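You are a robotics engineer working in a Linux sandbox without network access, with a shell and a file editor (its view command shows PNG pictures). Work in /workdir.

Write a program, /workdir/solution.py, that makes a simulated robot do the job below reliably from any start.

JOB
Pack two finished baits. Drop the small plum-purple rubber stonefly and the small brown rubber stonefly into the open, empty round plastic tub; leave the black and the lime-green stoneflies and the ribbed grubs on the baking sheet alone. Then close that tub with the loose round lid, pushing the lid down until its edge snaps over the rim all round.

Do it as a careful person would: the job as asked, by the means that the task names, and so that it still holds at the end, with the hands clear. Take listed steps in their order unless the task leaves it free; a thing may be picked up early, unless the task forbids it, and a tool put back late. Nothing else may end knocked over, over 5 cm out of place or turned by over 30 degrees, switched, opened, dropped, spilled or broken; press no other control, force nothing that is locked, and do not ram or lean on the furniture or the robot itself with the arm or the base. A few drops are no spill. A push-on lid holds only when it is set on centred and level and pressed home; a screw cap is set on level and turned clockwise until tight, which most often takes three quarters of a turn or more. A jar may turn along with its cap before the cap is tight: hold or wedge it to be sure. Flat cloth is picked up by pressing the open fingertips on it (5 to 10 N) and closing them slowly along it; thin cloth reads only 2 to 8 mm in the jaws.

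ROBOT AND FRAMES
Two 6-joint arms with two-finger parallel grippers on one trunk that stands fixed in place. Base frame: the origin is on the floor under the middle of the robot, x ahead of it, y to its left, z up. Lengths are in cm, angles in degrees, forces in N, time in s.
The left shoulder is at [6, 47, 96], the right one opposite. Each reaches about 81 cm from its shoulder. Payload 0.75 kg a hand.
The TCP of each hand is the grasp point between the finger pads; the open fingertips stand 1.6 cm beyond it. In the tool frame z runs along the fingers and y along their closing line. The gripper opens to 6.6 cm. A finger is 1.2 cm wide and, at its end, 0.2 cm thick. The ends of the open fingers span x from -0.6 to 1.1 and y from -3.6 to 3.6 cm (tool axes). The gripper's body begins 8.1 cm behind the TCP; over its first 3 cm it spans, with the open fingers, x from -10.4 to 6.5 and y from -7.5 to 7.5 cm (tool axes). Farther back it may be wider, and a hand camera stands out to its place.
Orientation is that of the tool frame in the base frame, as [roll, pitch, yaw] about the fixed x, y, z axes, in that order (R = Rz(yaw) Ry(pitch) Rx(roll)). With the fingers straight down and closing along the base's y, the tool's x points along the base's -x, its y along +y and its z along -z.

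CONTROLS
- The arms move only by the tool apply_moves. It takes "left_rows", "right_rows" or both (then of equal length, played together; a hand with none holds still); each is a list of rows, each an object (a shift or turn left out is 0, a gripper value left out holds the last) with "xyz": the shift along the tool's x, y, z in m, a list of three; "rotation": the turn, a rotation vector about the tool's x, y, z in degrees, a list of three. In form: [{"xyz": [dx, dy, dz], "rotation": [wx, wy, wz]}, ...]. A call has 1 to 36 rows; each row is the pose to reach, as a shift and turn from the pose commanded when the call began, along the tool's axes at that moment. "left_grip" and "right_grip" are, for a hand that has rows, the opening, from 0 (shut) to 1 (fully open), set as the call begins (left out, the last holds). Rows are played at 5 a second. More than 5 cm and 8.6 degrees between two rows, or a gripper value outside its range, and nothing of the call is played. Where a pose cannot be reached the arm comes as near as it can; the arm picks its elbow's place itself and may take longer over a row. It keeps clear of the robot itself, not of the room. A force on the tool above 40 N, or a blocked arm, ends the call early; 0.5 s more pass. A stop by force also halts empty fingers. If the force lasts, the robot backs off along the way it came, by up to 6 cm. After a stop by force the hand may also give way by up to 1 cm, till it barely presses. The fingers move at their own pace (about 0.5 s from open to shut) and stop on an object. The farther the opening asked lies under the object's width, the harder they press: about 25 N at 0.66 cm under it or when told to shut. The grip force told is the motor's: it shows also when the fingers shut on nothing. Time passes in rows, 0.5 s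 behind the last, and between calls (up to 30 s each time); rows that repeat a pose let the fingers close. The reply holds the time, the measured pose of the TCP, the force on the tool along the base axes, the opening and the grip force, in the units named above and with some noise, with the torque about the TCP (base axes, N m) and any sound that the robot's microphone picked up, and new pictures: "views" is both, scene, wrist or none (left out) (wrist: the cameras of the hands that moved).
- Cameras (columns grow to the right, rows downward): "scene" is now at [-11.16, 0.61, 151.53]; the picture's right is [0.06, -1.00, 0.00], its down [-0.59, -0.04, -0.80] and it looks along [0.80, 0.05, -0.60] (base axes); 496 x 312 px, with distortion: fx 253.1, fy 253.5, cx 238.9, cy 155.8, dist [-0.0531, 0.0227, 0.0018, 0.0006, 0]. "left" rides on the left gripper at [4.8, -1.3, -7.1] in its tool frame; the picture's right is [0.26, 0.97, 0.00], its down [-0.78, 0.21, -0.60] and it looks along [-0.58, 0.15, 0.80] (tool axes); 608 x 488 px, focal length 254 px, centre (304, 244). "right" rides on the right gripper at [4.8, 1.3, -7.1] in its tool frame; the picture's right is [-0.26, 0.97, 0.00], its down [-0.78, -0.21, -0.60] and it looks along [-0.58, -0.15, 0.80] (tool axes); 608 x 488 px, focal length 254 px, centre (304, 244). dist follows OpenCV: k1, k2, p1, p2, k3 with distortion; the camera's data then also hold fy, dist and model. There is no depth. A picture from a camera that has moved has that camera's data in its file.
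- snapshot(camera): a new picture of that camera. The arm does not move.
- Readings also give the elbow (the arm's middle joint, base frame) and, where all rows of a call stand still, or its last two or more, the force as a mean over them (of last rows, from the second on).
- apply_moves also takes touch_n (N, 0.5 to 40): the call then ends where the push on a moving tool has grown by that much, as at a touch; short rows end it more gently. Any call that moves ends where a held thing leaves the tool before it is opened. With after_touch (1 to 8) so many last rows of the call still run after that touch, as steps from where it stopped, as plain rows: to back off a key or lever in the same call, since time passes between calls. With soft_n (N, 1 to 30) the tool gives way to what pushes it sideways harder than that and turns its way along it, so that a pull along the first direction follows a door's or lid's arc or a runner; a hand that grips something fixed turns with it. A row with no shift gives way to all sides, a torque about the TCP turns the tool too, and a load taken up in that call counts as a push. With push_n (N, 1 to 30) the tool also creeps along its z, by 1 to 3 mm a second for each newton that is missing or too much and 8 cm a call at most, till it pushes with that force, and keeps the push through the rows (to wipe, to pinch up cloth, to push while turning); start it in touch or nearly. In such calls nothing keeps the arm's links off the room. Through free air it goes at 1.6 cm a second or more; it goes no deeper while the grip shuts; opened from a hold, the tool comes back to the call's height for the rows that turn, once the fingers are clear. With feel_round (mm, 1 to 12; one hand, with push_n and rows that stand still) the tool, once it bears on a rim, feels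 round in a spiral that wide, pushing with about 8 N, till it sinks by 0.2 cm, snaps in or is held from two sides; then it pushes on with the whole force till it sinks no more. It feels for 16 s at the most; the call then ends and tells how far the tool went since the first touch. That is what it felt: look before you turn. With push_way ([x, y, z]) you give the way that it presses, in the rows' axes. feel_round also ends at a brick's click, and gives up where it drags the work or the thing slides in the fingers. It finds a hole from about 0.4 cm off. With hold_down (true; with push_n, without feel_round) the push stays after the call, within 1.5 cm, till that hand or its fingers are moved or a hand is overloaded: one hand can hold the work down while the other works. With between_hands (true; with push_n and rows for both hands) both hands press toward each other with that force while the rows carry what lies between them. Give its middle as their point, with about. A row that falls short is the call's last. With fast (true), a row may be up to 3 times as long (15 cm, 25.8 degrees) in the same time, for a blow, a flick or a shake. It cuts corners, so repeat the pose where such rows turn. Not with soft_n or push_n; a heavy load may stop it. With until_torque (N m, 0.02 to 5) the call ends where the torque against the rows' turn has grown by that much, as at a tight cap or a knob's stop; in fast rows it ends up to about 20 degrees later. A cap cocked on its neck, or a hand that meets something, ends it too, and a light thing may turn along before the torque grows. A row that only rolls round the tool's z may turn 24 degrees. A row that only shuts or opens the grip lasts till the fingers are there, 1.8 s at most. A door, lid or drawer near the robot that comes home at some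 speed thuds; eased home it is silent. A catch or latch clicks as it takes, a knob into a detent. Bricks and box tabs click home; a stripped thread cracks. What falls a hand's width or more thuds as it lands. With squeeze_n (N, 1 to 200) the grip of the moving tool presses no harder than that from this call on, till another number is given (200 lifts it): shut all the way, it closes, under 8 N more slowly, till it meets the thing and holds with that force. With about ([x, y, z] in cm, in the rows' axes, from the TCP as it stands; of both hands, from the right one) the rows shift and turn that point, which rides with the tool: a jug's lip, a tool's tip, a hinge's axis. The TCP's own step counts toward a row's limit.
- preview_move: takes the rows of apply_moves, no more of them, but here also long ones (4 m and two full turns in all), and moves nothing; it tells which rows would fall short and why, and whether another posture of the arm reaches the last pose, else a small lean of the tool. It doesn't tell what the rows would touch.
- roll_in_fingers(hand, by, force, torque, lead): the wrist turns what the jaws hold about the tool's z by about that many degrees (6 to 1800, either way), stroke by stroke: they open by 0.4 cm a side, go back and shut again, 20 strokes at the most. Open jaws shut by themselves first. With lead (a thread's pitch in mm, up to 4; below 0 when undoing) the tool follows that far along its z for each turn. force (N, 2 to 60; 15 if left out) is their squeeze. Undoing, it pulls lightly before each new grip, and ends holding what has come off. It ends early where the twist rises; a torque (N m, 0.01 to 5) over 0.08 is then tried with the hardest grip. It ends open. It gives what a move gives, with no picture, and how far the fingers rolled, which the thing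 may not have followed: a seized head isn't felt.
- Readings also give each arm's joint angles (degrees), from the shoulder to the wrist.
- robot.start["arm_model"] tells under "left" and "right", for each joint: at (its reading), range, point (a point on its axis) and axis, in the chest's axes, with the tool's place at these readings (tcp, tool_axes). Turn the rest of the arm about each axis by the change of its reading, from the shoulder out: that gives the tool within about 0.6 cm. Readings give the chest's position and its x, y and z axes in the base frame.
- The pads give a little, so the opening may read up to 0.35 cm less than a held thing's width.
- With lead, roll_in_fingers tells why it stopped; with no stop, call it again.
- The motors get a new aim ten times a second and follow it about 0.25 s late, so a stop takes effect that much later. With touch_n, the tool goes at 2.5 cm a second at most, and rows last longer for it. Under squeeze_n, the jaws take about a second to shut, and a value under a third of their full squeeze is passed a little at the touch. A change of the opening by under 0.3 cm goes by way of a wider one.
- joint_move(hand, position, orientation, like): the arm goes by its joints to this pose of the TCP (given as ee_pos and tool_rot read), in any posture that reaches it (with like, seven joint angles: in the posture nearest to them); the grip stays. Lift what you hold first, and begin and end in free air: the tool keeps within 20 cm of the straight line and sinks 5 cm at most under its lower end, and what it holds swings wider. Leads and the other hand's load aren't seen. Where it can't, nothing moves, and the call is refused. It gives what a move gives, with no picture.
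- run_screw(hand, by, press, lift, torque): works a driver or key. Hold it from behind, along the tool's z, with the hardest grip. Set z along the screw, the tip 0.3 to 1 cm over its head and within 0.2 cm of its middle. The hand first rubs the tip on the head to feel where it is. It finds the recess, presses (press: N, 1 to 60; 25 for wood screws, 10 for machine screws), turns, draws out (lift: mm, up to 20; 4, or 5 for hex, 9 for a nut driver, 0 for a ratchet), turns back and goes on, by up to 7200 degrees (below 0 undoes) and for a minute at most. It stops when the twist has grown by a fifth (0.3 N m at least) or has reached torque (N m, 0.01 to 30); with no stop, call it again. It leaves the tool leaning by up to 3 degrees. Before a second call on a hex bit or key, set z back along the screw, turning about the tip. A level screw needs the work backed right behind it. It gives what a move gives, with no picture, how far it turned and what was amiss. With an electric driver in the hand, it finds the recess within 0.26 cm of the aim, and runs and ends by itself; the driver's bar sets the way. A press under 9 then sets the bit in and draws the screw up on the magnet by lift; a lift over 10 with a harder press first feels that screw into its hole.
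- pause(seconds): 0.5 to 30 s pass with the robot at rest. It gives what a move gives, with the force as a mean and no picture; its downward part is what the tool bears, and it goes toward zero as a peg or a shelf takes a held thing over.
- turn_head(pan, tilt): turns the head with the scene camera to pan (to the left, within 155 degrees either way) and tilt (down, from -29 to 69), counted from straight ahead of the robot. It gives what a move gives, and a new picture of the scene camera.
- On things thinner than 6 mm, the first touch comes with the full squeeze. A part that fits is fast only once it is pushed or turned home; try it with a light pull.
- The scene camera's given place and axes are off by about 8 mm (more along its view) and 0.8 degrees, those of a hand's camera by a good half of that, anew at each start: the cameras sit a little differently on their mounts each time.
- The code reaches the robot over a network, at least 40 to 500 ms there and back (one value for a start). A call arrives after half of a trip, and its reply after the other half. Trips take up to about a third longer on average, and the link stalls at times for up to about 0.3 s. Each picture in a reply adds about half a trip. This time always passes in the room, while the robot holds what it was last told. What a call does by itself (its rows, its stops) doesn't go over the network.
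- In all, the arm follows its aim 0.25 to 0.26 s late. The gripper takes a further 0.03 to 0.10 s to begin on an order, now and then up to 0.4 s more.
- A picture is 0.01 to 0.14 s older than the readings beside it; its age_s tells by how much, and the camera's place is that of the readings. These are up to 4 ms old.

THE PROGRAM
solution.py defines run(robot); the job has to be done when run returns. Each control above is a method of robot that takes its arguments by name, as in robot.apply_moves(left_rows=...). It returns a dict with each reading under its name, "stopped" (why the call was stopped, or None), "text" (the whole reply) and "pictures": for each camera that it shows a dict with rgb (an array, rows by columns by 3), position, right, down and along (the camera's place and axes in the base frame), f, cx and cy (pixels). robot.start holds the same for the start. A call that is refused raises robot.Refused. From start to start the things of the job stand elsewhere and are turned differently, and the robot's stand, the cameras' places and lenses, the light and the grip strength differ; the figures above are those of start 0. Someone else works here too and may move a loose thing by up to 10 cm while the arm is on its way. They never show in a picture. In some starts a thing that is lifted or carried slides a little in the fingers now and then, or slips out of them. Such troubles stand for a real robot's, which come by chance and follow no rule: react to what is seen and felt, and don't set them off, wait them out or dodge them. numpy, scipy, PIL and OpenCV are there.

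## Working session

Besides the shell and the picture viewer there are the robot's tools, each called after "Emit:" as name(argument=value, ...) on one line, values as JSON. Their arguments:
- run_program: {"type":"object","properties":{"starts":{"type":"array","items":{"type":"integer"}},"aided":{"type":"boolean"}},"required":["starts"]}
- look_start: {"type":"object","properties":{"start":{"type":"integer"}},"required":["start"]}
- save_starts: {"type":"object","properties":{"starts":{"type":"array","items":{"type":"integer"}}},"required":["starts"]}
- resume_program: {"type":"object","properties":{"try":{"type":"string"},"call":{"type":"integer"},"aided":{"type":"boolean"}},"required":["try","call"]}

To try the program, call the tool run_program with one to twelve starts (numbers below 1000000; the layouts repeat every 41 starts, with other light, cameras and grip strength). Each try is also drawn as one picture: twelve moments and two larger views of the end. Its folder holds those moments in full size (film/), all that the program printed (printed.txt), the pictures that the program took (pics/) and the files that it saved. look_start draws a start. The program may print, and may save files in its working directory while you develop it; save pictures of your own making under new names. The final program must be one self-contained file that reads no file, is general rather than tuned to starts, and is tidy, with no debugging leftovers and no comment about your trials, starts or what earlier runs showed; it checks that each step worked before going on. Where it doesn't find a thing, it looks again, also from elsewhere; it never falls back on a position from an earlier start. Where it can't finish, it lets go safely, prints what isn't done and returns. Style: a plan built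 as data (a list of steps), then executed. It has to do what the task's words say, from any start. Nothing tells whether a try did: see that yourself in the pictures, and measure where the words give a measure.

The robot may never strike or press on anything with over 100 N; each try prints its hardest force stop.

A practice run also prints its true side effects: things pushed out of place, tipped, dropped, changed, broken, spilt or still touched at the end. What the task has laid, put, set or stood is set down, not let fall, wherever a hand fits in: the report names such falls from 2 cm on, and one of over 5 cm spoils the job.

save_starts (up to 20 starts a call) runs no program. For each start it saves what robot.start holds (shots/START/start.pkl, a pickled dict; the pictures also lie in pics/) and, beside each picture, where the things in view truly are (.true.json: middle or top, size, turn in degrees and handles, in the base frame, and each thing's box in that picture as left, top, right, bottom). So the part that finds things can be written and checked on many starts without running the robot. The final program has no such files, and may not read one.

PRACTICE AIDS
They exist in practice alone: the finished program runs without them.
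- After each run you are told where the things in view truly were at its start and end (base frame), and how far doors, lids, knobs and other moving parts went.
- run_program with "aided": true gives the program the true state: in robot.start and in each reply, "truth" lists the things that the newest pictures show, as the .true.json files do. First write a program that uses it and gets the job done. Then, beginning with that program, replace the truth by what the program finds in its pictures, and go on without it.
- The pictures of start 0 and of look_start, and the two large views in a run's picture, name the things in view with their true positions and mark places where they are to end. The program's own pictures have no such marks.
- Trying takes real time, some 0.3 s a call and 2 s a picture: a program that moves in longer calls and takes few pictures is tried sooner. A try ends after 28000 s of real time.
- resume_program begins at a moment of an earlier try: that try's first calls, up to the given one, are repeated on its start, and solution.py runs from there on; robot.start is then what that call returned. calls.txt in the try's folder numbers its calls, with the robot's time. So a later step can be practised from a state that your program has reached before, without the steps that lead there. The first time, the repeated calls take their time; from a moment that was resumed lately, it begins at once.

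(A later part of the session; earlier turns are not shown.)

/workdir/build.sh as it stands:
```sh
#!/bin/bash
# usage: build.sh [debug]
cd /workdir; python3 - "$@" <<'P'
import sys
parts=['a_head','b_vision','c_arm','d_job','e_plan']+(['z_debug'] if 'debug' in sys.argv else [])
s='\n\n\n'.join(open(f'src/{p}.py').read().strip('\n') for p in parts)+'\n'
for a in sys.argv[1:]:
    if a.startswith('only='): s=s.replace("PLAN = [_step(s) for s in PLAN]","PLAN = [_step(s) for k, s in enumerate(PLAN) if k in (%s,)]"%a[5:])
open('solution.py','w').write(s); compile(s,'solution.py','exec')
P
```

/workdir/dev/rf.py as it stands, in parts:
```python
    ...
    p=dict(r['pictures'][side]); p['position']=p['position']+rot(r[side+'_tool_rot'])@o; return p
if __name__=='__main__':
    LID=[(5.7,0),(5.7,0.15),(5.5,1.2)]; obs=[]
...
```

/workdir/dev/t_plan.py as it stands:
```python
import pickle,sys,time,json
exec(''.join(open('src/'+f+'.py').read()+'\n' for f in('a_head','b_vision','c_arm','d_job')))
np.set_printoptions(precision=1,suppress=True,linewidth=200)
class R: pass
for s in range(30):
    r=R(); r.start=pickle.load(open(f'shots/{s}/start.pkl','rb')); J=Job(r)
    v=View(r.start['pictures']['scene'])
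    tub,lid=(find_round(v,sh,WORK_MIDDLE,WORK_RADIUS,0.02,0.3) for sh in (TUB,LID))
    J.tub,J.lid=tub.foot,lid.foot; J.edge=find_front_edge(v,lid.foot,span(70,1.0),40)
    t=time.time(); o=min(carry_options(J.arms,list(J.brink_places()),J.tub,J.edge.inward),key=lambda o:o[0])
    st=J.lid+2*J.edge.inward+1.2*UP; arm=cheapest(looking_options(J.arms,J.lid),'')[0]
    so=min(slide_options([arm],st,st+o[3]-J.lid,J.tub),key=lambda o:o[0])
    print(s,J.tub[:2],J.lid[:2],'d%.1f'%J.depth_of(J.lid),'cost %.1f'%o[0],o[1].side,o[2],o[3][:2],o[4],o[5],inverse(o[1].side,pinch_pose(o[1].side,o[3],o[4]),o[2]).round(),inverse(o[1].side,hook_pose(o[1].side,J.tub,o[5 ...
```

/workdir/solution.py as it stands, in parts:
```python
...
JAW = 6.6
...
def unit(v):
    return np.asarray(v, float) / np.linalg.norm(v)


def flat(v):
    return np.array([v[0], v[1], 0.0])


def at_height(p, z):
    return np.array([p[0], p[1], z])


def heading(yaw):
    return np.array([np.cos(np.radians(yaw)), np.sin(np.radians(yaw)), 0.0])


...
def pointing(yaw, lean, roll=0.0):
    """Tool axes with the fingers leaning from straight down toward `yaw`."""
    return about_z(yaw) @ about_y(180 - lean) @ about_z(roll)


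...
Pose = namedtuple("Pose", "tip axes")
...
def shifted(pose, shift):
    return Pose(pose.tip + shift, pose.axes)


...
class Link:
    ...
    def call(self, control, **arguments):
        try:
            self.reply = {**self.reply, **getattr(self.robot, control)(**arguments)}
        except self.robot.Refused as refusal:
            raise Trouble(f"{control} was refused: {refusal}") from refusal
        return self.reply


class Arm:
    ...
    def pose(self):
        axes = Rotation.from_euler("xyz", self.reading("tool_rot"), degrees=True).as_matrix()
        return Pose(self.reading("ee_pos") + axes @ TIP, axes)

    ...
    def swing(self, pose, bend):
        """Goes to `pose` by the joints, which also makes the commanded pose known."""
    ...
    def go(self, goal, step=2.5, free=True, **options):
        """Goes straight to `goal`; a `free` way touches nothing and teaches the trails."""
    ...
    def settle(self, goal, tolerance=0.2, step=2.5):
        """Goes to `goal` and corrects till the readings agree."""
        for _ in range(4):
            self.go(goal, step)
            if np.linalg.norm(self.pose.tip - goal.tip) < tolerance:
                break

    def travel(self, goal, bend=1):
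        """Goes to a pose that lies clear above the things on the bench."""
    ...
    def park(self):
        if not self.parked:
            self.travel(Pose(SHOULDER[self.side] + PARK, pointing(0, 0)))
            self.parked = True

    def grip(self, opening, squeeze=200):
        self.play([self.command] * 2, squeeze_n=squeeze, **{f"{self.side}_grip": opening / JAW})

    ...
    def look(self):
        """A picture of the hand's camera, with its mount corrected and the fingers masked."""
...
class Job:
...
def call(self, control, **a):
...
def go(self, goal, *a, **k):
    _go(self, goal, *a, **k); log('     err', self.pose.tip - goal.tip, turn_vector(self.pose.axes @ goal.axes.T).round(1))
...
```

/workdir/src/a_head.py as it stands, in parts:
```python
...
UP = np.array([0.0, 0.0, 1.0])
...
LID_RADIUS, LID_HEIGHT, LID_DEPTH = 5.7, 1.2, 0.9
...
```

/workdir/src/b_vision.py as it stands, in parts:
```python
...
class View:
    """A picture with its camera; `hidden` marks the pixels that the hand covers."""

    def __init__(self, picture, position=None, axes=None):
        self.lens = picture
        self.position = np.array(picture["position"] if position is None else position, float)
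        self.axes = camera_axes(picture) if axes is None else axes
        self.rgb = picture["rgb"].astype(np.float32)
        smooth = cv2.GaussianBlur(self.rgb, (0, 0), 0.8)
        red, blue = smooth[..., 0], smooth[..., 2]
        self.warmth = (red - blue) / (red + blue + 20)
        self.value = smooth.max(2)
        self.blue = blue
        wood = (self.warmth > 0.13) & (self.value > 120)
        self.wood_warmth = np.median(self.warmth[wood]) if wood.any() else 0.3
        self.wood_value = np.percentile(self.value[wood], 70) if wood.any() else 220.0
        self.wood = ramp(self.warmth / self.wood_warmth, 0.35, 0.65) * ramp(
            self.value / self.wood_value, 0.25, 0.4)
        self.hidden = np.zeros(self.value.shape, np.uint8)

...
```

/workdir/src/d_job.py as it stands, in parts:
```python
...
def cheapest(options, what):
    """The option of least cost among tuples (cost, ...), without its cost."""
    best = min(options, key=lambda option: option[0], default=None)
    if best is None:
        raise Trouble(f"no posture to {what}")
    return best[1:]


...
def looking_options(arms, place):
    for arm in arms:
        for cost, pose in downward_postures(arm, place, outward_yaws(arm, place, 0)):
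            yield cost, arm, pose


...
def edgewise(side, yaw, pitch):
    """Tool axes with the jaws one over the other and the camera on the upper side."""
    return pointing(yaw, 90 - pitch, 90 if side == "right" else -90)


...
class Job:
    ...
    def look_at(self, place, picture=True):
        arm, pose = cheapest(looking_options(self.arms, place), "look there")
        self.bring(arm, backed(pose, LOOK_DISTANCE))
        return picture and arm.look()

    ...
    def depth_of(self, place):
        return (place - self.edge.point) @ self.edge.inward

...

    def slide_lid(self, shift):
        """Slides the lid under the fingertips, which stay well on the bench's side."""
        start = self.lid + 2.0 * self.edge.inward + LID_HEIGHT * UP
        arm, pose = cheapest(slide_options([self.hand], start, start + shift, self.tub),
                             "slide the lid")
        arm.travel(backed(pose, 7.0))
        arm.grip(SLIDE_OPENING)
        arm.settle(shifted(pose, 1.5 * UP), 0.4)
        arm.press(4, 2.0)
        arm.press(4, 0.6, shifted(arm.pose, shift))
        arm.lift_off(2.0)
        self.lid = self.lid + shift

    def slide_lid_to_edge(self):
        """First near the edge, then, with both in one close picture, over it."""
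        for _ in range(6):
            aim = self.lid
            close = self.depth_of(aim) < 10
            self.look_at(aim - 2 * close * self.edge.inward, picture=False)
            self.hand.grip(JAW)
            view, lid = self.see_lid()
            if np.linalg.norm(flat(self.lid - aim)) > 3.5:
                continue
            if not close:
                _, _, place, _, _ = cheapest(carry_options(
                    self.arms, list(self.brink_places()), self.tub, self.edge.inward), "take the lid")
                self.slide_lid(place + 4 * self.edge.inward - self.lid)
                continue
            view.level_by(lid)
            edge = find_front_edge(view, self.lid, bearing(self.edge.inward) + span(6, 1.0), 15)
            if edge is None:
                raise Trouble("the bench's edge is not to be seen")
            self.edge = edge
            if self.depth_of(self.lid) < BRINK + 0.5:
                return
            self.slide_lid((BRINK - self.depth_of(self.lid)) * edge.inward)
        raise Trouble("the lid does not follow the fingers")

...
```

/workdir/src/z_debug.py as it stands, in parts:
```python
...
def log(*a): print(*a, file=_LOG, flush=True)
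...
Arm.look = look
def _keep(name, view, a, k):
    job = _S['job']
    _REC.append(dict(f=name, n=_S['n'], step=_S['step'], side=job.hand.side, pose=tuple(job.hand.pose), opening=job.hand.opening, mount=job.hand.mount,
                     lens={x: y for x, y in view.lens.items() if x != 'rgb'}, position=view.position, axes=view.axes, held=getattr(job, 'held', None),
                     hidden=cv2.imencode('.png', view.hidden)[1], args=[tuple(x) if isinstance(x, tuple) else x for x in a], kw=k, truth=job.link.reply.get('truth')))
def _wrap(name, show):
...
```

```bash
cd /workdir; python3 - <<'E'
s=open('src/d_job.py').read()
s=s.replace('''    def slide_lid(self, shift):
        """Slides the lid under the fingertips, which stay well on the bench's side."""
        start = self.lid + 2.0 * self.edge.inward + LID_HEIGHT * UP''','''    def slide_lid(self, shift, beyond):
        """Slides the lid under the fingertips, set down `beyond` cm past its middle."""
        start = self.lid + beyond * self.edge.inward + LID_HEIGHT * UP''')
s=s.replace("self.look_at(aim - 2 * close * self.edge.inward, picture=False)","self.look_at(aim - 2.5 * self.edge.inward, picture=False)")
s=s.replace("self.slide_lid(place + 4 * self.edge.inward - self.lid)","self.slide_lid(place + 4.5 * self.edge.inward - self.lid, -2.0)")
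s=s.replace("self.depth_of(self.lid)) * edge.inward)","self.depth_of(self.lid)) * edge.inward, 2.0)")
open('src/d_job.py','w').write(s)
s=open('src/z_debug.py').read()
s=s.replace("hidden=cv2.imencode('.png', view.hidden)[1], args","png=_png(view), hidden=cv2.imencode('.png', view.hidden)[1], args")
s=s.replace("def _keep(","def _png(view):\n    if 'png' not in view.__dict__: view.png = cv2.imencode('.png', view.lens['rgb'])[1]\n    return view.png\ndef _keep(")
open('src/z_debug.py','w').write(s)
s=open('dev/t_plan.py').read()
s=s.replace("st=J.lid+2*J.edge.inward+1.2*UP; arm=cheapest(looking_options(J.arms,J.lid),'')[0]","st=J.lid-2*J.edge.inward+1.2*UP; arm=cheapest(looking_options(J.arms,J.lid-2.5*J.edge.inward),'')[0]").replace("st+o[3]-J.lid","st+o[3]+4.5*J.edge.inward-J.lid")
open('dev/t_plan.py','w').write(s)
E
python3 dev/t_plan.py
```

```text
0 [46.5  1.4] [69.4 -9.1] d16.1 cost 0.0 right 1 [ 59.7 -19.1] 46.0 76.0 [ 14.  25. 115. 138.  51. -64.] [ 37.  22.  92.  91.  37. -16.] | r 4.0 lean 50 0.8s
1 [32.1 14.4] [42.1 -4.8] d16.3 cost 0.9 right -1 [27.9 -0.8] 30.0 30.0 [ 90.  20. 125.  68. -68.  57.] [ 82.  33.  73. 100. -50.   6.] | r 0.0 lean 5 0.8s
2 [41.6  8.3] [45.1 -9.1] d15.7 cost 0.5 left -1 [31.5 -9.4] -19.0 -19.0 [-88.  39.  87. -82. -70. -37.] [-65.   5. 117. -83. -44. -27.] | r 0.0 lean 5 0.6s
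3 [39.1  8.8] [41.2 -4.5] d15.8 cost 0.9 left -1 [27.5 -8.5] -30.0 -30.0 [-91.  32. 102. -73. -65. -46.] [-63.  -2. 126. -70. -33. -35.] | r 0.0 lean 5 0.6s
4 [32.2 14.1] [40.7 -4.8] d16.0 cost 1.0 right -1 [26.8 -0.8] 30.0 30.0 [ 92.  20. 125.  70. -69.  57.] [ 82.  32.  74. 100. -50.   7.] | r 0.0 lean 5 0.7s
5 [37.5  5.6] [42.7 -9.2] d16.4 cost 0.7 left -1 [28.4 -9.2] -30.0 -30.0 [-89.  33. 100. -72. -64. -45.] [-68.   2. 121. -76. -37. -31.] | r 0.0 lean 0 0.6s
6 [42.7  9. ] [41.1 -4.6] d15.9 cost 0.8 left -1 [27.3 -4.6] -30.0 -20.0 [-91.  27. 112. -71. -67. -51.] [-63.   4. 118. -80. -41. -28.] | r 0.0 lean 5 0.6s
7 [45. -8.] [ 51.8 -25.8] d16.4 cost 2.2 right -1 [ 37.5 -21.8] 0.0 0.0 [ 76.  11. 141.  81. -78.  63.] [ 67.  18.  98.  98. -62.  20.] | r 0.0 lean 0 0.7s
8 [51.7  0.2] [ 52.7 -16.6] d16.3 cost 0.8 left -1 [38.6 -8.3] -21.0 -21.0 [-79.  38.  90. -74. -61. -40.] [-57.  24.  88. -90. -34. -13.] | r 0.0 lean 5 0.8s
9 [41.8 13.6] [47.4 -9. ] d16.3 cost 0.4 left -1 [33.2 -9. ] -20.0 -10.0 [-86.  38.  89. -80. -67. -38.] [-65.   2. 121. -87. -51. -28.] | r 0.2 lean 10 0.7s
10 [ 48.2 -10.2] [ 47.6 -30.2] d16.3 cost 2.7 left -1 [ 33.1 -14.4] -29.0 -29.0 [-84.  41.  83. -74. -58. -37.] [ -64.   35.   70. -101.  -34.    0.] | r 0.0 lean 0 0.3s
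11 [36.9 10.9] [41.9 -4.8] d16.0 cost 0.7 left -1 [28.  -4.8] -30.0 -20.0 [-90.  27. 112. -70. -66. -51.] [-71.  -2. 126. -84. -48. -30.] | r 0.0 lean 5 0.7s
12 [41.  10.8] [43.1 -5. ] d16.6 cost 0.7 left -1 [28.6 -5. ] -30.0 -20.0 [-89.  27. 111. -70. -65. -51.] [-64.   0. 123. -80. -42. -30.] | r 0.2 lean 10 0.7s
13 [32.1 -8. ] [ 39.9 -24.5] d15.7 cost 3.1 left -1 [ 26.3 -20.5] -30.0 -30.0 [-92.  51.  63. -83. -62. -25.] [-81.  21.  93. -93. -48. -16.] | r 0.0 lean 0 0.6s
14 [31.6 10.2] [39.1 -5.7] d15.8 cost 0.8 left -1 [25.4 -5.4] -31.0 -21.0 [-93.  27. 111. -73. -67. -50.] [-81.  -4. 128. -89. -55. -29.] | r 0.0 lean 5 0.7s
15 [45.9  9.8] [ 47.4 -10.6] d16.3 cost 0.5 left -1 [ 33.2 -10.6] -20.0 -20.0 [-86.  41.  84. -81. -67. -36.] [-57.   6. 116. -77. -36. -29.] | r 0.0 lean 5 0.7s
16 [42. 16.] [49.5 -0.4] d16.3 cost 0.4 left -1 [35.3 -0.6] -19.0 -9.0 [-82.  28. 110. -74. -68. -50.] [-63.  -1. 125. -86. -51. -29.] | r 1.0 lean 25 0.7s
17 [42.6  9.8] [41.9 -8.1] d16.2 cost 0.7 left -1 [27.8 -8.1] -30.0 -20.0 [-90.  31. 103. -72. -65. -47.] [-62.   3. 119. -80. -40. -29.] | r 0.0 lean 5 0.6s
18 [38.7 -1.9] [ 48.3 -19.7] d16.5 cost 1.4 left -1 [ 33.8 -15.9] -29.0 -29.0 [-83.  44.  78. -75. -57. -34.] [-71.  14. 103. -85. -39. -22.] | r 0.0 lean 0 0.7s
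19 [43.8 11.4] [44.3 -5.9] d16.6 cost 0.6 left -1 [29.8 -5.7] -21.0 -21.0 [-90.  33. 100. -80. -70. -44.] [-58.   1. 121. -75. -37. -31.] | r 0.2 lean 10 0.7s
20 [31.2 10.9] [42.6 -4. ] d16.2 cost 0.8 left -1 [28.5 -4. ] -30.0 -20.0 [-89.  26. 114. -69. -66. -52.] [-82.  -5. 129. -90. -57. -29.] | r 0.2 lean 10 0.8s
21 [36.4 -4.2] [ 42.6 -25. ] d16.4 cost 2.0 left -1 [ 28.2 -17.3] -29.0 -29.0 [-90.  46.  74. -80. -62. -31.] [-75.  17. 100. -88. -43. -20.] | r 0.0 lean 0 0.5s
22 [34. 14.] [43.2 -0.2] d16.5 cost 0.8 left -1 [28.8  0.1] -31.0 -11.0 [-88.  20. 124. -65. -66. -58.] [-78.  -4. 128. -93. -62. -29.] | l 0.4 lean 15 0.7s
23 [41.3 -7.7] [ 43.  -24.3] d16.6 cost 1.8 left -1 [ 28.4 -16.5] -29.0 -29.0 [-90.  44.  77. -79. -62. -33.] [-70.  25.  86. -92. -39. -12.] | r 0.0 lean 0 0.6s
24 [47.6 -6.9] [ 44.6 -24.7] d16.4 cost 1.8 left -1 [ 30.1 -12.9] -29.0 -19.0 [-88.  39.  89. -75. -62. -39.] [ -66.   33.   72. -100.  -45.   -5.] | r 0.0 lean 0 0.7s
25 [34.2 12.1] [40.8 -4.1] d16.0 cost 0.9 left -1 [26.9 -4.1] -30.0 -20.0 [-91.  26. 113. -72. -67. -51.] [-75.  -6. 130. -86. -51. -30.] | r 0.0 lean 5 0.8s
26 [40.2 -1.6] [ 47.1 -20.1] d16.2 cost 1.3 left -1 [ 33.  -16.1] -30.0 -30.0 [-84.  43.  79. -75. -57. -35.] [-68.  14. 103. -83. -36. -23.] | r 0.0 lean 0 0.8s
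27 [36.7  7.3] [47.4 -9.6] d16.3 cost 0.4 left -1 [33.2 -9.8] -19.0 -19.0 [-86.  40.  86. -81. -68. -36.] [-74.   4. 118. -88. -51. -27.] | r 0.0 lean 5 0.7s
28 [36.8 -4.3] [ 43.  -23.4] d16.3 cost 1.5 left -1 [ 28.8 -15.4] -30.0 -30.0 [-89.  42.  82. -77. -61. -36.] [-74.  17. 100. -87. -41. -20.] | r 0.0 lean 0 0.7s
29 [44.9  6.3] [47.1 -9.2] d16.1 cost 0.4 left -1 [33.1 -9.2] -20.0 -20.0 [-86.  38.  89. -80. -67. -38.] [-62.  10. 110. -82. -40. -25.] | r 0.1 lean 5 1.0s
```

```bash
cd /workdir; ./build.sh debug only=0,5,6,7,8
```

```text
(no output)
```

Emit:
run_program(starts=[1], aided=true)

```text
start 1: the program ran to its end; ended at 144 s after 78 calls; force stops 0; side effects: tub tipped; tub was pushed out of place; tub is still touched; picture: runs/012_start1/film.png
truly, at the start (base frame, cm): plum stonefly middle [48.0, 14.9, 94.3], turned 144.0 degrees; bait tub middle [32.2, 14.1, 97.0], turned 81.0 degrees; brown stonefly middle [45.3, 20.6, 94.3], turned -118.0 degrees; jug cap middle [61.9, 17.0, 101.2], turned -90.0 degrees; tub lid middle [42.0, -5.0, 94.6], turned -90.0 degrees; tool drawer middle [43.6, -32.4, 83.5], slid to 0.0 (shut 0.0, open 30.0); tub lid middle [62.9, 14.7, 99.9], turned -90.0 degrees; hook drawer middle [43.6, 10.4, 83.5], slid to 0.0 (shut 0.0, open 30.0); plastisol puck middle [62.9, 14.7, 96.7], turned -90.0 degrees; bait tub middle [62.9, 14.7, 97.4], turned -90.0 degrees; chartreuse bottle cap middle [56.0, -82.0, 108.0], turned -90.0 degrees
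truly, at the end (base frame, cm): plum stonefly middle [48.0, 14.9, 94.3], turned 144.0 degrees; bait tub middle [20.7, 8.5, 86.5], turned 68.0 degrees; brown stonefly middle [45.3, 20.6, 94.3], turned -118.0 degrees; tool drawer middle [43.6, -32.4, 83.5], slid to 0.0 (shut 0.0, open 30.0); tub lid middle [46.7, -18.5, 94.6], turned -2.0 degrees
truly, parts that move: tool drawer slides from 0 (shut) to 300 (open) mm: 0 at the start, 0 to 0 on the way, 0 at the end; hook drawer slides from 0 (shut) to 300 (open) mm: 0 at the start, 0 to 0 on the way, -0 at the end
press the lid home: the lid is no longer where it was
press the lid home: the lid is no longer where it was
press the lid home: the lid is no longer where it was
not done: press the lid home
```

```bash
cd /workdir; cat > dev/lg.sh <<'E'
#!/bin/bash
# compact log view
sed -e 's/pl\[[^]]*\] y-\?[0-9]* \?//; s/br\[[^]]*\] y-\?[0-9]* \?//' $1/log.txt | awk '/^     err/{sub(/^ +/," ");printf "%s",$0;next}{printf "\n%s",$0}' | sed -e 's/  */ /g; s/\[ /[/g; s/\. / /g' | cut -c1-210
E
chmod +x dev/lg.sh; dev/lg.sh runs/012_start1 | tail -n +11
```

```text
 find_flies ['plum [17.6 1.3 94 ] y91 l4.5', 'brown [17.8 20.6 94 ] y91 l4.2', 'brown [19.2 -21.6 94 ] y178 l2.6', 'brown [19.7 13.6 94 ] y-176 l2.2', 'brown [25.2 34.6 94 ] y90 l4.4', 'brown [45.1 20.4 94 ] y5
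== slide the lid over the edge
#6 t18 r r21 tip [38.29 -6.31 104.42] op 6.61 q [51 28 50 0 93 -0.] err [-0.17 0.04 -0.42] [-0.4 0.7 0.4]
#7 t20 r r2 {'right_grip': 1.0} tip [38.29 -6.29 104.43] op 6.61 q [51 28 50 0 93 -0.]
#8 snapshot right tub[32.2, 14.1, 97.0] t0 lid[42.0, -5.0, 94.6] t0
 mount_offset (array([-0.48, -0.48, 0.56]), np.float32(0.6938386)) 0.2s
 find_round [41.56 -4.65 94.18] axis [0.8 -1.5] sup 1.00 0.1s
#9 t23 r r6 tip [39.15 -4.93 102.32] op 6.61 q [52 38 37 -2 100 15.] err [0.08 0.08 -0.03] [-0.2 -0.4 -0.1]
#10 t24 r r2 {'right_grip': 0.393939393939394} tip [39.12 -4.89 102.32] op 2.58 q [52 38 37 -2 100 16.]
#11 t26 r r6 tip [39.44 -4.68 95.74] op 2.58 q [52 38 50 -1 89 15.] err [-0.12 -0.03 -1.14] [-1 0.9 -0 ]
#12 t28 r r4 tip [39.64 -4.61 97.02] op 2.58 q [52 36 50 -1 89 15.] err [0.08 0.04 0.14] [0.4 -0.1 0 ]
#13 t30 r r11 {'push_n': 4} tip [39.74 -4.53 95.46] op 2.59 q [52 35 56 -1 82 15.]
#14 t34 r r14 {'push_n': 4} tip [31.33 -0.74 95.5 ] op 2.58 q [62 29 66 -3 76 27.]
#15 t35 r r3 tip [30.61 -0.75 96.86] op 2.6 q [63 29 63 -3 80 27.]
#16 t36 r r1 tip [30.6 -0.79 97.33] op 2.6 q [63 29 62 -3 81 27.]
#17 t37 r jm tip [30.51 -0.76 97.02] op 2.6 q [63 29 62 -3 81 27.]
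#18 t39 r r8 tip [29.53 -1.46 105.09] op 2.6 q [63 32 41 0 102 0.] err [0.02 0.04 -0.05] [-0 0.4 -0 ]
#19 t41 r r2 {'right_grip': 1.0} tip [29.54 -1.46 105.07] op 6.6 q [63 32 41 0 102 -0.]
#20 snapshot right tub[32.2, 14.1, 97.0] t0 lid[33.6, -1.4, 94.6] t0
 mount_offset (array([-0.48, -0.5 , 0.54]), np.float32(0.6856304)) 0.2s
 find_round [33 -1.07 94.12] axis [0.8 -1.2] sup 1.00 0.2s
 find_front_edge [25.5 -1.2 94.12] 1.0 0.1s
#21 t44 r r6 tip [34.68 -1.62 102.25] op 6.6 q [58 38 36 0 101 -0.] err [0 -0.07 -0.04] [-0.1 0.1 0.2]
#22 t45 r r2 {'right_grip': 0.393939393939394} tip [34.81 -1.6 102.3 ] op 2.63 q [58 39 35 -0 101 0.]
#23 t47 r r6 tip [35.05 -1.08 96.58] op 2.63 q [58 37 49 0 89 0.] err [0.05 -0.04 -0.24] [-0 0.1 -0.1]
#24 t50 r r11 {'push_n': 4} tip [35.03 -1.04 95.51] op 2.6 q [58 36 54 -0 84 0.]
#25 t52 r r10 {'push_n': 4} tip [30.31 -1.2 95.54] op 2.57 q [63 27 68 -1 75 5.]
#26 t54 r r3 tip [29.61 -1.32 96.75] op 2.59 q [63 27 66 -1 79 5.]
#27 t55 r r1 tip [29.59 -1.35 97.41] op 2.59 q [63 27 65 -1 81 5.]
#28 t56 r jm tip [29.56 -1.3 97.23] op 2.59 q [63 28 65 -1 81 6.]
#29 t61 r r23 tip [29.82 -47.04 115.9 ] op 2.59 q [-0 -18 86 -0 112 -0.] err [-0.18 -0.04 -0.1 ] [-0.1 -0.2 -0 ]
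#30 t66 l r23 tip [24.59 -0.43 104.79] op 6.6 q [-68 31 44 -0 100 -0.] err [-0.16 -0.12 -0.29] [0.2 0.4 0.1]
#31 t67 l r2 {'left_grip': 1.0} tip [24.59 -0.45 104.8 ] op 6.6 q [-68 31 44 -0 100 -0.]
#32 snapshot left tub[32.2, 14.1, 97.0] t0 lid[28.6, -1.6, 94.6] t0
 mount_offset (array([-0.32, 0.12, 0.02]), np.float32(0.46511593)) 0.3s
 find_round [27.67 -2.46 94.03] axis [0.7 1.5] sup 0.71 0.2s
 find_front_edge [25.07 -2.42 94.03] -1.0 0.1s
== pinch the lid
#33 t74 l r23 tip [29.83 47.17 116.17] op 6.6 q [0 -18 86 0 112 0.] err [-0.17 0.17 0.17] [0.2 -0.5 -0.1]
#34 t75 r r4 tip [29.93 -47.11 116.09] op 2.59 q [-0 -18 86 -0 112 -0.] err [0.02 -0.02 0.03] [0 0 0.]
#35 t80 r jm tip [20.78 -6.26 111.89] op 2.59 q [97 -6 120 -93 67 -157.]
#36 t82 r r7 tip [20.68 -6.3 102.73] op 2.59 q [97 4 128 80 -70 43.] err [-0.01 0.03 -0.12] [-0.1 0.2 -0.2]
#37 t83 r r2 {'right_grip': 1.0} tip [20.65 -6.32 102.65] op 6.59 q [98 5 128 80 -70 44.]
#38 snapshot right tub[32.2, 14.1, 97.0] t0 lid[28.6, -1.6, 94.6] t0
 mount_offset (array([-0.56, -0.48, 0.52]), np.float32(0.5915203)) 0.3s
 find_round [28.88 -2.72 93.85] axis [0.6 -1.1] sup 0.84 0.1s
#39 t86 r r6 tip [21.95 -6.57 95.63] op 6.59 q [95 16 132 72 -73 61.] err [0.04 0.02 -0.04] [0.2 -0.2 -0.1]
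#40 snapshot right tub[32.2, 14.1, 97.0] t0 lid[28.6, -1.6, 94.6] t0
 mount_offset (array([-0.9 , -0.22, 1.9 ]), np.float32(0.296985)) 0.3s
 find_round [29.13 -2.75 94.19] axis [-0.4 -1.4] sup 0.80 0.2s
#41 t89 r r7 tip [25.27 -4.41 95.53] op 6.59 q [89 18 128 67 -68 61.] err [-0.11 0.24 0.28] [0.5 0.2 0.1]
#42 t90 r r4 tip [25.41 -4.66 95.21] op 6.59 q [88 18 129 67 -68 61.] err [0.03 -0.01 -0.04] [0 0.1 0.2]
#43 snapshot right tub[32.2, 14.1, 97.0] t0 lid[28.6, -1.6, 94.6] t0
 mount_offset (array([0.04, -0.88, -1.06]), np.float32(0.27340925)) 0.3s
#44 t92 r r2 {'right_grip': 0.0} tip [25.49 -4.77 95.2 ] op 1.05 q [88 18 129 67 -69 61.]
#45 t95 r r7 tip [27.52 -5.01 104.57] op 0.93 q [85 4 125 72 -60 44.] err [0.04 -0.21 0.37] [0.6 0.1 -0.3]
#46 snapshot right tub[32.2, 14.1, 97.0] t0 lid[30.6, -1.9, 104.0] t7
== hook the lid on the tub
#47 t98 r r11 tip [27.17 11.48 110.82] op 0.92 q [86 26 70 108 -57 -6.] err [0.09 -0.02 -0.33] [-0.3 -0.2 -0 ]
#48 snapshot right tub[32.2, 14.1, 97.0] t0 lid[30.3, 14.2, 109.7] t19
 find_round [31.51 13.42 93.61] axis [1.8 -1.1] sup 0.86 0.2s
#49 t100 r r6 tip [29.96 12.23 104.44] op 0.92 q [82 30 74 103 -51 4.] err [0.04 0.01 -0.62] [-0.7 -0.1 0.2]
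#50 t102 r r4 tip [29.87 12.3 105.06] op 0.96 q [83 30 73 104 -51 4.] err [-0.05 0.09 0.01] [-0.1 0.3 -0.3]
#51 snapshot right tub[32.2, 14.1, 97.0] t0 lid[32.9, 15.1, 103.7] t22
 find_round [31.87 13.4 93.81] axis [1.5 -1.4] sup 0.53 0.2s
#52 t104 r r7 tip [30.29 12.18 103.07] op 0.96 q [82 31 76 100 -50 10.] err [0.06 0.03 0.34] [0.5 -0.1 -0.2]
#53 t106 r r4 tip [30.25 12.19 102.84] op 0.95 q [82 31 77 100 -50 9.] err [0.02 0.04 0.1 ] [-0.2 -0.3 0.3]
#54 snapshot right tub[32.2, 14.1, 97.0] t0 lid[33.2, 15.0, 101.3] t22
#55 t108 r r7 tip [29.09 11.52 102.58] op 0.95 q [84 30 79 98 -51 11.] err [0.08 0.05 -0.16] [-0.5 -0.6 0.2]
#56 snapshot right tub[31.1, 13.5, 97.0] t0 lid[32.0, 14.3, 101.1] t22
#57 t110 r r2 {'right_grip': 0.33333333333333337} tip [29.01 11.38 102.43] op 2.22 q [84 30 79 99 -51 11.]
#58 snapshot right tub[31.1, 13.5, 97.0] t0 lid[32.0, 14.2, 100.8] t18
#59 t114 r r12 tip [25.58 9.57 103.27] op 2.22 q [88 25 85 99 -55 14.] err [0.07 0.04 -0.17] [-0.2 -0.1 -0.2]
#60 snapshot right tub[28.6, 12.4, 97.0] t0 lid[28.7, 12.5, 101.3] t20
#61 t116 r r7 tip [25.65 9.57 111.32] op 2.22 q [87 21 76 108 -57 -2.] err [-0.06 -0.03 0.31] [0 0.3 -0.1]
#62 snapshot right tub[20.7, 8.5, 86.5] t38 lid[25.6, 10.7, 105.6] t81
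== press the lid home
#63 t118 r r4 tip [25.68 9.56 111.9 ] op 2.22 q [87 21 75 109 -58 -3.] err [0.03 -0.01 -0.1 ] [0 0 0.]
#64 t122 r jm tip [30.62 -46.86 115.45] op 2.22 q [0 -16 86 -180 -112 -180.] heard: thud
#65 t124 r r4 tip [29.55 -47.01 116.48] op 2.22 q [-0 -19 86 -0 112 0.] err [-0.45 -0.01 0.48] [-0 -1.2 -0.1]
#66 t128 l r17 tip [31.4 14.19 109.57] op 6.6 q [-52 9 68 0 98 -0.] err [0.12 0.03 -0.19] [0.2 -0.1 0.4]
#67 t129 l r2 {'left_grip': 1.0} tip [31.41 14.17 109.59] op 6.6 q [-52 9 68 0 98 -0.]
#68 snapshot left tub[20.7, 8.5, 86.5] t38 lid[46.7, -18.5, 94.6] t180
 mount_offset (array([-0.3 , 0.1 , 0.06]), np.float32(0.6434991)) 0.4s
 find_round None 0.0s
!! TROUBLE the lid is no longer where it was
#69 t131 l r2 {'left_grip': 1.0} tip [31.42 14.14 109.61] op 6.6 q [-52 9 68 0 98 -0.]
== press the lid home
#70 t132 l r4 tip [31.27 14.05 109.73] op 6.6 q [-52 9 68 -0 98 0.] err [-0.01 -0.11 -0.03] [-0.1 0.1 -0.4]
#71 t134 l r2 {'left_grip': 1.0} tip [31.27 14.05 109.77] op 6.6 q [-52 9 68 -0 98 0.]
#72 snapshot left tub[20.7, 8.5, 86.5] t38 lid[46.7, -18.5, 94.6] t180
 mount_offset (array([-0.3 , 0.1 , 0.02]), np.float32(0.66760254)) 0.3s
 find_round None 0.0s
!! TROUBLE the lid is no longer where it was
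#73 t136 l r2 {'left_grip': 1.0} tip [31.25 14.05 109.81] op 6.6 q [-52 9 68 -0 98 0.]
== press the lid home
#74 t137 l r4 tip [31.29 14.23 109.66] op 6.6 q [-52 9 68 0 98 0.] err [0.01 0.06 -0.1 ] [0.4 0 -0.1]
#75 t138 l r2 {'left_grip': 1.0} tip [31.28 14.24 109.65] op 6.6 q [-52 9 68 0 98 0.]
#76 snapshot left tub[20.7, 8.5, 86.5] t38 lid[46.7, -18.5, 94.6] t180
 mount_offset (array([-0.32, 0.08, -0.02]), np.float32(0.6541347)) 0.4s
 find_round None 0.0s
!! TROUBLE the lid is no longer where it was
#77 t140 l r2 {'left_grip': 1.0} tip [31.26 14.26 109.63] op 6.6 q [-52 9 68 0 98 0.]
#78 t144 l r17 tip [30.01 47.08 116.33] op 6.6 q [0 -18 85 -0 112 1.] err [0.01 0.08 0.33] [-0 -0.2 -0.5]
```

```bash
cd /workdir; cat > dev/rec.py <<'E'
import pickle,sys,time,json,os
exec(''.join(open('/workdir/src/'+f+'.py').read()+'\n' for f in('a_head','b_vision','c_arm','d_job')))
np.set_printoptions(precision=2,suppress=True,linewidth=200)
def load(run): return pickle.load(open(run+'/rec.pkl','rb'))
def view_of(r):
    v=View(dict(r['lens'],rgb=cv2.imdecode(r['png'],1)),r['position'],r['axes']); v.hidden=cv2.imdecode(r['hidden'],0); return v
def bgr(v): return np.ascontiguousarray(v.lens['rgb'][...,::-1])
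def truth(r):
    T={}
    for t in r['truth'] or []:
        n=t['name']
        if n in('plum stonefly','brown stonefly'): T[n[:-9]]=t
        elif n in('tub lid','bait tub'):
            z=t['centre'][2]
            if (n=='bait tub' and z==97.4 or n=='tub lid' and z==99.9) and not t.get('tilt'): continue
            T[n[-3:]]=t
    return T
def montage(ims,cols,scale,out='dev/a.png'):
    ims=[cv2.resize(i,None,fx=scale,fy=scale,interpolation=cv2.INTER_AREA if scale<1 else cv2.INTER_CUBIC) for i in ims]
    H=max(i.shape[0] for i in ims); W=max(i.shape[1] for i in ims); M=np.zeros((H*((len(ims)+cols-1)//cols),W*cols,3),np.uint8)
    for k,i in enumerate(ims): M[k//cols*H:k//cols*H+i.shape[0],k%cols*W:k%cols*W+i.shape[1]]=i
    cv2.imwrite(out,M)
def label(im,t): cv2.putText(im,str(t),(5,25),0,0.8,(0,255,255),2); return im
if __name__=='__main__':
    run,cols,scale=sys.argv[1],int(sys.argv[2]),float(sys.argv[3]); ns=list(map(int,sys.argv[4:])); ims={}
    for r in load(run):
        if r['n'] in ns and r['n'] not in ims:
            v=view_of(r); im=bgr(v)
            cv2.drawContours(im,cv2.findContours(v.hidden,cv2.RETR_LIST,cv2.CHAIN_APPROX_NONE)[0],-1,(0,255,0),1); ims[r['n']]=label(im,r['n'])
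    montage(list(ims.values()),cols,scale)
E
python3 dev/rec.py runs/012_start1 4 0.75 32 38 43 46 48 51 54 56 58 60 62 20
```

```text
(no output)
```

View /workdir/dev/a.png

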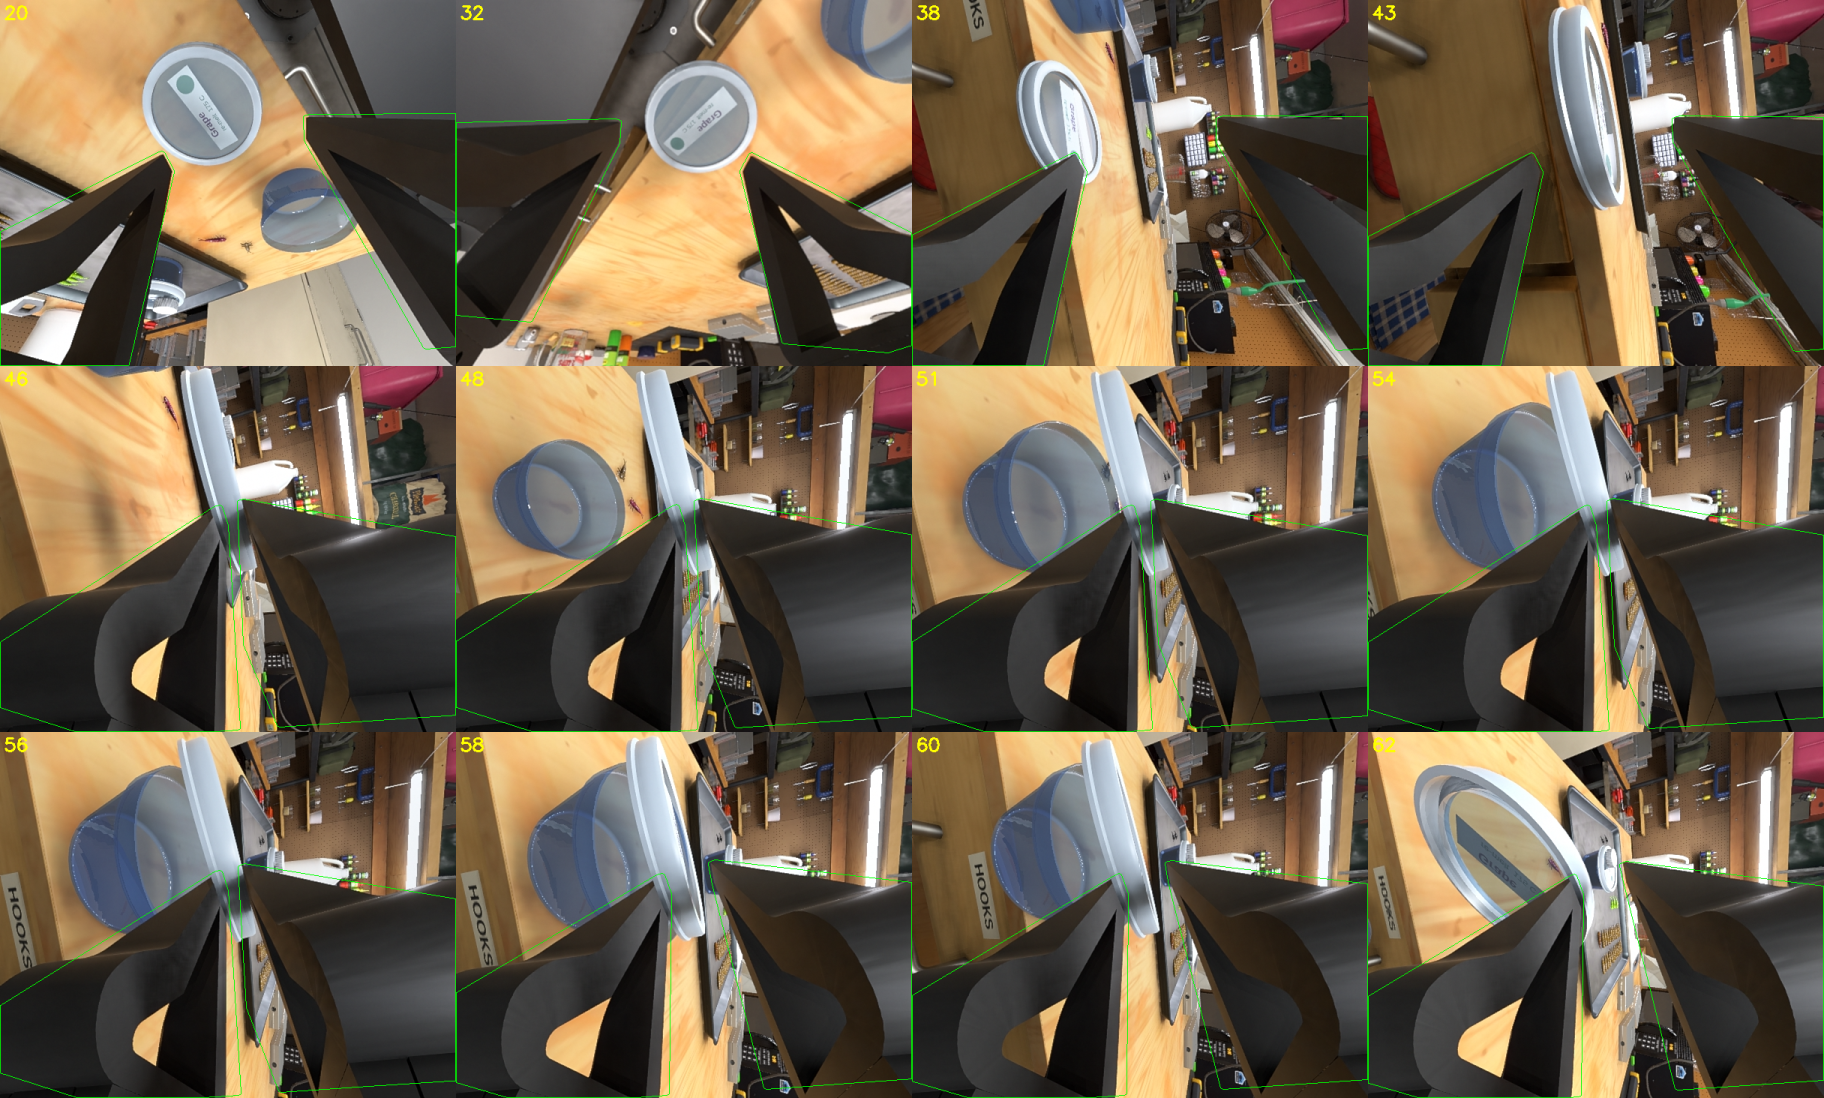

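```bash
cd /workdir; sed -n 48,62p runs/012_start1/calls.txt | cut -c1-150; cat > dev/x1.py <<'E'
def T(job):
    r=job.link.call('snapshot',camera='scene'); o={}
    for t in r['truth']:
        if t['name'] in('tub lid','bait tub') and t['centre'][0]<55: o[t['name'][-3:]]=np.array(t['centre'])
    return o
def run(robot):
  try:
    job=Job(robot); arm=job.hand=job.arms[1]; job.arms[0].parked=True; arm.bend=-1; arm.mount=np.array([-0.48,-0.48,0.56]); arm.mount_contrast=1
    arm.swing(arm.pose,-1)
    yaw=30; h=heading(yaw); ax=edgewise('right',yaw,12)
    arm.go(Pose(arm.pose.tip-3*UP,ax)); t=T(job); tub=t['tub']
    goal=at_height(tub,99.9+0.6+0.55)-2.6*h
    arm.settle(shifted(arm.pose,goal+2*UP-t['lid'])); t=T(job)
    p=shifted(arm.pose,goal-t['lid']); arm.go(p,0.5); T(job); arm.look()
    arm.grip(JAW); T(job); arm.look()
    p=shifted(p,-1.0*UP); arm.go(p,0.5); T(job); arm.look()
    p=shifted(p,-4*h); arm.go(p,1); T(job); arm.look()
    arm.go(shifted(p,8*UP)); arm.look()
    arm.travel(Pose(at_height(tub,109)-3*h,pointing(yaw+15,15)),1); arm.look(); t=T(job)
    d=unit(flat(t['tub']-t['lid'])); off=np.array([-0.5,0.3,0.2])
    arm.grip(0)
    a=Pose(at_height(t['lid'],98.2)-8*d+off,arm.pose.axes); arm.go(shifted(a,5*UP)); arm.settle(a)
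    n=np.linalg.norm(flat(t['tub']-t['lid']))
    for s in np.arange(1.5,n+3.0,0.6): arm.go(shifted(a,s*d),0.3); T(job)
    arm.look()
    arm.go(shifted(a,(n+0.5)*d)); T(job); arm.go(shifted(a,8*UP)); arm.look()
  except Exception: log(traceback.format_exc())
  finally: pickle.dump(_REC, open('rec.pkl', 'wb'))
E
./build.sh debug; cat dev/x1.py >> solution.py
```

```text
48 98.1 s snapshot
49 100.3 s apply_moves
50 101.9 s apply_moves
51 102.0 s snapshot
52 104.5 s apply_moves
53 106.1 s apply_moves
54 106.2 s snapshot
55 108.5 s apply_moves
56 108.7 s snapshot
57 110.2 s apply_moves
58 110.4 s snapshot
59 113.7 s apply_moves
60 113.9 s snapshot
61 116.3 s apply_moves
62 116.5 s snapshot
```

Emit:
resume_program(try="012_start1", call=48, aided=true)

```text
start 1: the program ran to its end; ended at 122 s after 22 calls; force stops 0; side effects: none; picture: runs/013_start1/film.png
truly, at the start (base frame, cm): plum stonefly middle [48.0, 14.9, 94.3], turned 144.0 degrees; bait tub middle [32.2, 14.1, 97.0], turned 81.0 degrees; brown stonefly middle [45.3, 20.6, 94.3], turned -118.0 degrees; jug cap middle [61.9, 17.0, 101.2], turned -90.0 degrees; tub lid middle [42.0, -5.0, 94.6], turned -90.0 degrees; tool drawer middle [43.6, -32.4, 83.5], slid to 0.0 (shut 0.0, open 30.0); tub lid middle [62.9, 14.7, 99.9], turned -90.0 degrees; hook drawer middle [43.6, 10.4, 83.5], slid to 0.0 (shut 0.0, open 30.0); plastisol puck middle [62.9, 14.7, 96.7], turned -90.0 degrees; bait tub middle [62.9, 14.7, 97.4], turned -90.0 degrees; chartreuse bottle cap middle [56.0, -82.0, 108.0], turned -90.0 degrees
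truly, at the end (base frame, cm): plum stonefly middle [48.0, 14.9, 94.3], turned 144.0 degrees; bait tub middle [32.2, 14.2, 97.0], turned 81.0 degrees; brown stonefly middle [45.3, 20.6, 94.3], turned -118.0 degrees; tub lid middle [29.6, 12.5, 100.0], turned -88.0 degrees; hook drawer middle [43.6, 10.4, 83.5], slid to 0.0 (shut 0.0, open 30.0); jug cap middle [61.9, 17.0, 101.2], turned -90.0 degrees; tub lid middle [62.9, 14.7, 99.9], turned -90.0 degrees
truly, parts that move: tool drawer slides from 0 (shut) to 300 (open) mm: 0 at the start, 0 to 0 on the way, 0 at the end; hook drawer slides from 0 (shut) to 300 (open) mm: 0 at the start, 0 to 0 on the way, 0 at the end
```

```bash
cd /workdir; R=$(ls -d runs/* | tail -1); echo $R; dev/lg.sh $R | grep -v mount_off
```

```text
runs/013_start1

#1 t98 r jm tip [27.16 11.58 110.5 ] op 0.92 q [86 26 69 108 -57 -6.]
#2 t100 r r5 tip [26.87 11.67 107.04] op 0.92 q [87 27 79 94 -54 11.] err [-0.3 0.08 -0.46] [-0.2 0.3 0.4]
#3 snapshot scene tub[32.2, 14.1, 97.0] t0 lid[29.9, 14.6, 106.0] t15
#4 t102 r r5 tip [26.98 10.05 103.28] op 0.91 q [86 27 87 89 -54 20.] err [0.06 0.18 -0.8 ] [-0.7 -0 -0.1]
#5 t103 r r4 tip [26.95 9.8 103.92] op 0.91 q [86 26 87 89 -54 20.] err [0.03 -0.06 -0.17] [-0 0.4 -0.2]
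#6 snapshot scene tub[32.2, 14.1, 97.0] t0 lid[29.9, 12.7, 102.7] t17
#7 t105 r r7 tip [26.98 10 102.62] op 0.88 q [86 27 88 87 -54 23.] err [-0.01 0.1 0.36] [0.5 -0.3 0.2]
#8 snapshot scene tub[32.2, 14.2, 97.1] t1 lid[29.9, 13.0, 101.5] t16
#9 snapshot right tub[32.2, 14.2, 97.1] t1 lid[29.9, 13.0, 101.5] t16
#10 t108 r r2 {'right_grip': 1.0} tip [27.03 9.85 101.9 ] op 6.62 q [86 27 89 88 -54 22.]
#11 snapshot scene tub[32.2, 14.2, 97.0] t0 lid[29.6, 12.5, 100.3] t7
#12 snapshot right tub[32.2, 14.2, 97.0] t0 lid[29.6, 12.5, 100.2] t7
#13 t110 r r5 tip [27.04 9.91 100.81] op 6.62 q [86 28 89 87 -54 24.] err [0.04 0.01 -0.45] [-0.6 0.1 -0 ]
#14 snapshot scene tub[32.2, 14.2, 97.0] t0 lid[29.6, 12.5, 100.0] t13
#15 snapshot right tub[32.2, 14.2, 97.0] t0 lid[29.6, 12.5, 100.0] t13
#16 t113 r r8 tip [23.38 7.82 101.31] op 6.62 q [91 24 95 88 -58 27.] err [-0.15 -0.08 0.04] [0.2 0.7 0 ]
#17 snapshot scene tub[32.2, 14.2, 97.0] t0 lid[29.6, 12.5, 100.0] t13
#18 snapshot right tub[32.2, 14.2, 97.0] t0 lid[29.6, 12.5, 100.0] t13
#19 t116 r r7 tip [23.56 7.78 109.07] op 6.62 q [91 19 88 96 -59 12.] err [0.03 -0.12 -0.2 ] [0 0.6 -0.6]
#20 snapshot right tub[32.2, 14.2, 97.0] t0 lid[29.6, 12.5, 100.0] t13
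#21 t118 r r5 tip [23.67 7.64 112.04] op 6.62 q [91 17 84 99 -60 6.] err [0.11 -0.14 0.04] [0 -0.2 -0.2]
#22 t122 r jm tip [24.03 -2.31 111.32] op 6.62 q [71 19 52 174 -97 -157.]
Traceback (most recent call last):
 File "solution.py", line 1152, in run
 arm.travel(Pose(at_height(tub,109)-3*h,pointing(yaw+15,15)),1); arm.look(); t=T(job)
 ~~~~~~~~~~^^^^^^^^^^^^^^^^^^^^^^^^^^^^^^^^^^^^^^^^^^^^^^^^^^^^
 File "solution.py", line 584, in travel
 self.go(goal)
 ~~~~~~~^^^^^^
 File "solution.py", line 1080, in go
 _go(self, goal, *a, **k); log(' err', self.pose.tip - goal.tip, turn_vector(self.pose.axes @ goal.axes.T).round(1))
 ~~~^^^^^^^^^^^^^^^^^^^^^
 File "solution.py", line 561, in go
 raise Trouble(f"the {self.side} arm can't reach there")
<run_path>.Trouble: the right arm can't reach there
```

```bash
cd /workdir; tail -4 runs/013_start1/calls.txt; python3 - <<'E'
s=open('dev/x1.py').read()
a=s.index("    job=Job(robot)"); b=s.index("    d=unit(flat")
s=s[:a]+'''    job=Job(robot); job.arms[1].bend=-1; job.arms[1].park(); arm=job.hand=job.arms[0]; tub=T(job)['tub']; h=heading(30)
    job.look_at(at_height(tub,99)-2*h); arm.travel(Pose(at_height(tub,107)-7*h,pointing(30,0))); arm.look(); t=T(job)
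'''+s[b:]
s=s.replace("off=np.array([-0.5,0.3,0.2])","off=np.array([-0.8,-0.95,0.2])")
open('dev/x2.py','w').write(s)
E
./build.sh debug; cat dev/x2.py >> solution.py
```

```text
67 115.5 s apply_moves
68 115.7 s snapshot
69 117.6 s apply_moves
70 121.5 s joint_move
```

Emit:
resume_program(try="013_start1", call=68, aided=true)

```text
start 1: the program ran to its end; ended at 163 s after 35 calls; force stops 0; side effects: none; picture: runs/014_start1/film.png
truly, at the start (base frame, cm): plum stonefly middle [48.0, 14.9, 94.3], turned 144.0 degrees; bait tub middle [32.2, 14.1, 97.0], turned 81.0 degrees; brown stonefly middle [45.3, 20.6, 94.3], turned -118.0 degrees; jug cap middle [61.9, 17.0, 101.2], turned -90.0 degrees; tub lid middle [42.0, -5.0, 94.6], turned -90.0 degrees; tool drawer middle [43.6, -32.4, 83.5], slid to 0.0 (shut 0.0, open 30.0); tub lid middle [62.9, 14.7, 99.9], turned -90.0 degrees; hook drawer middle [43.6, 10.4, 83.5], slid to 0.0 (shut 0.0, open 30.0); plastisol puck middle [62.9, 14.7, 96.7], turned -90.0 degrees; bait tub middle [62.9, 14.7, 97.4], turned -90.0 degrees; chartreuse bottle cap middle [56.0, -82.0, 108.0], turned -90.0 degrees
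truly, at the end (base frame, cm): tub lid middle [32.7, 14.7, 100.1], turned -87.0 degrees; hook drawer middle [43.6, 10.4, 83.5], slid to 0.0 (shut 0.0, open 30.0); tool drawer middle [43.6, -32.4, 83.5], slid to 0.0 (shut 0.0, open 30.0); tub lid middle [62.9, 14.7, 99.9], turned -90.0 degrees
truly, parts that move: tool drawer slides from 0 (shut) to 300 (open) mm: 0 at the start, 0 to 0 on the way, 0 at the end; hook drawer slides from 0 (shut) to 300 (open) mm: 0 at the start, 0 to 0 on the way, 0 at the end
```

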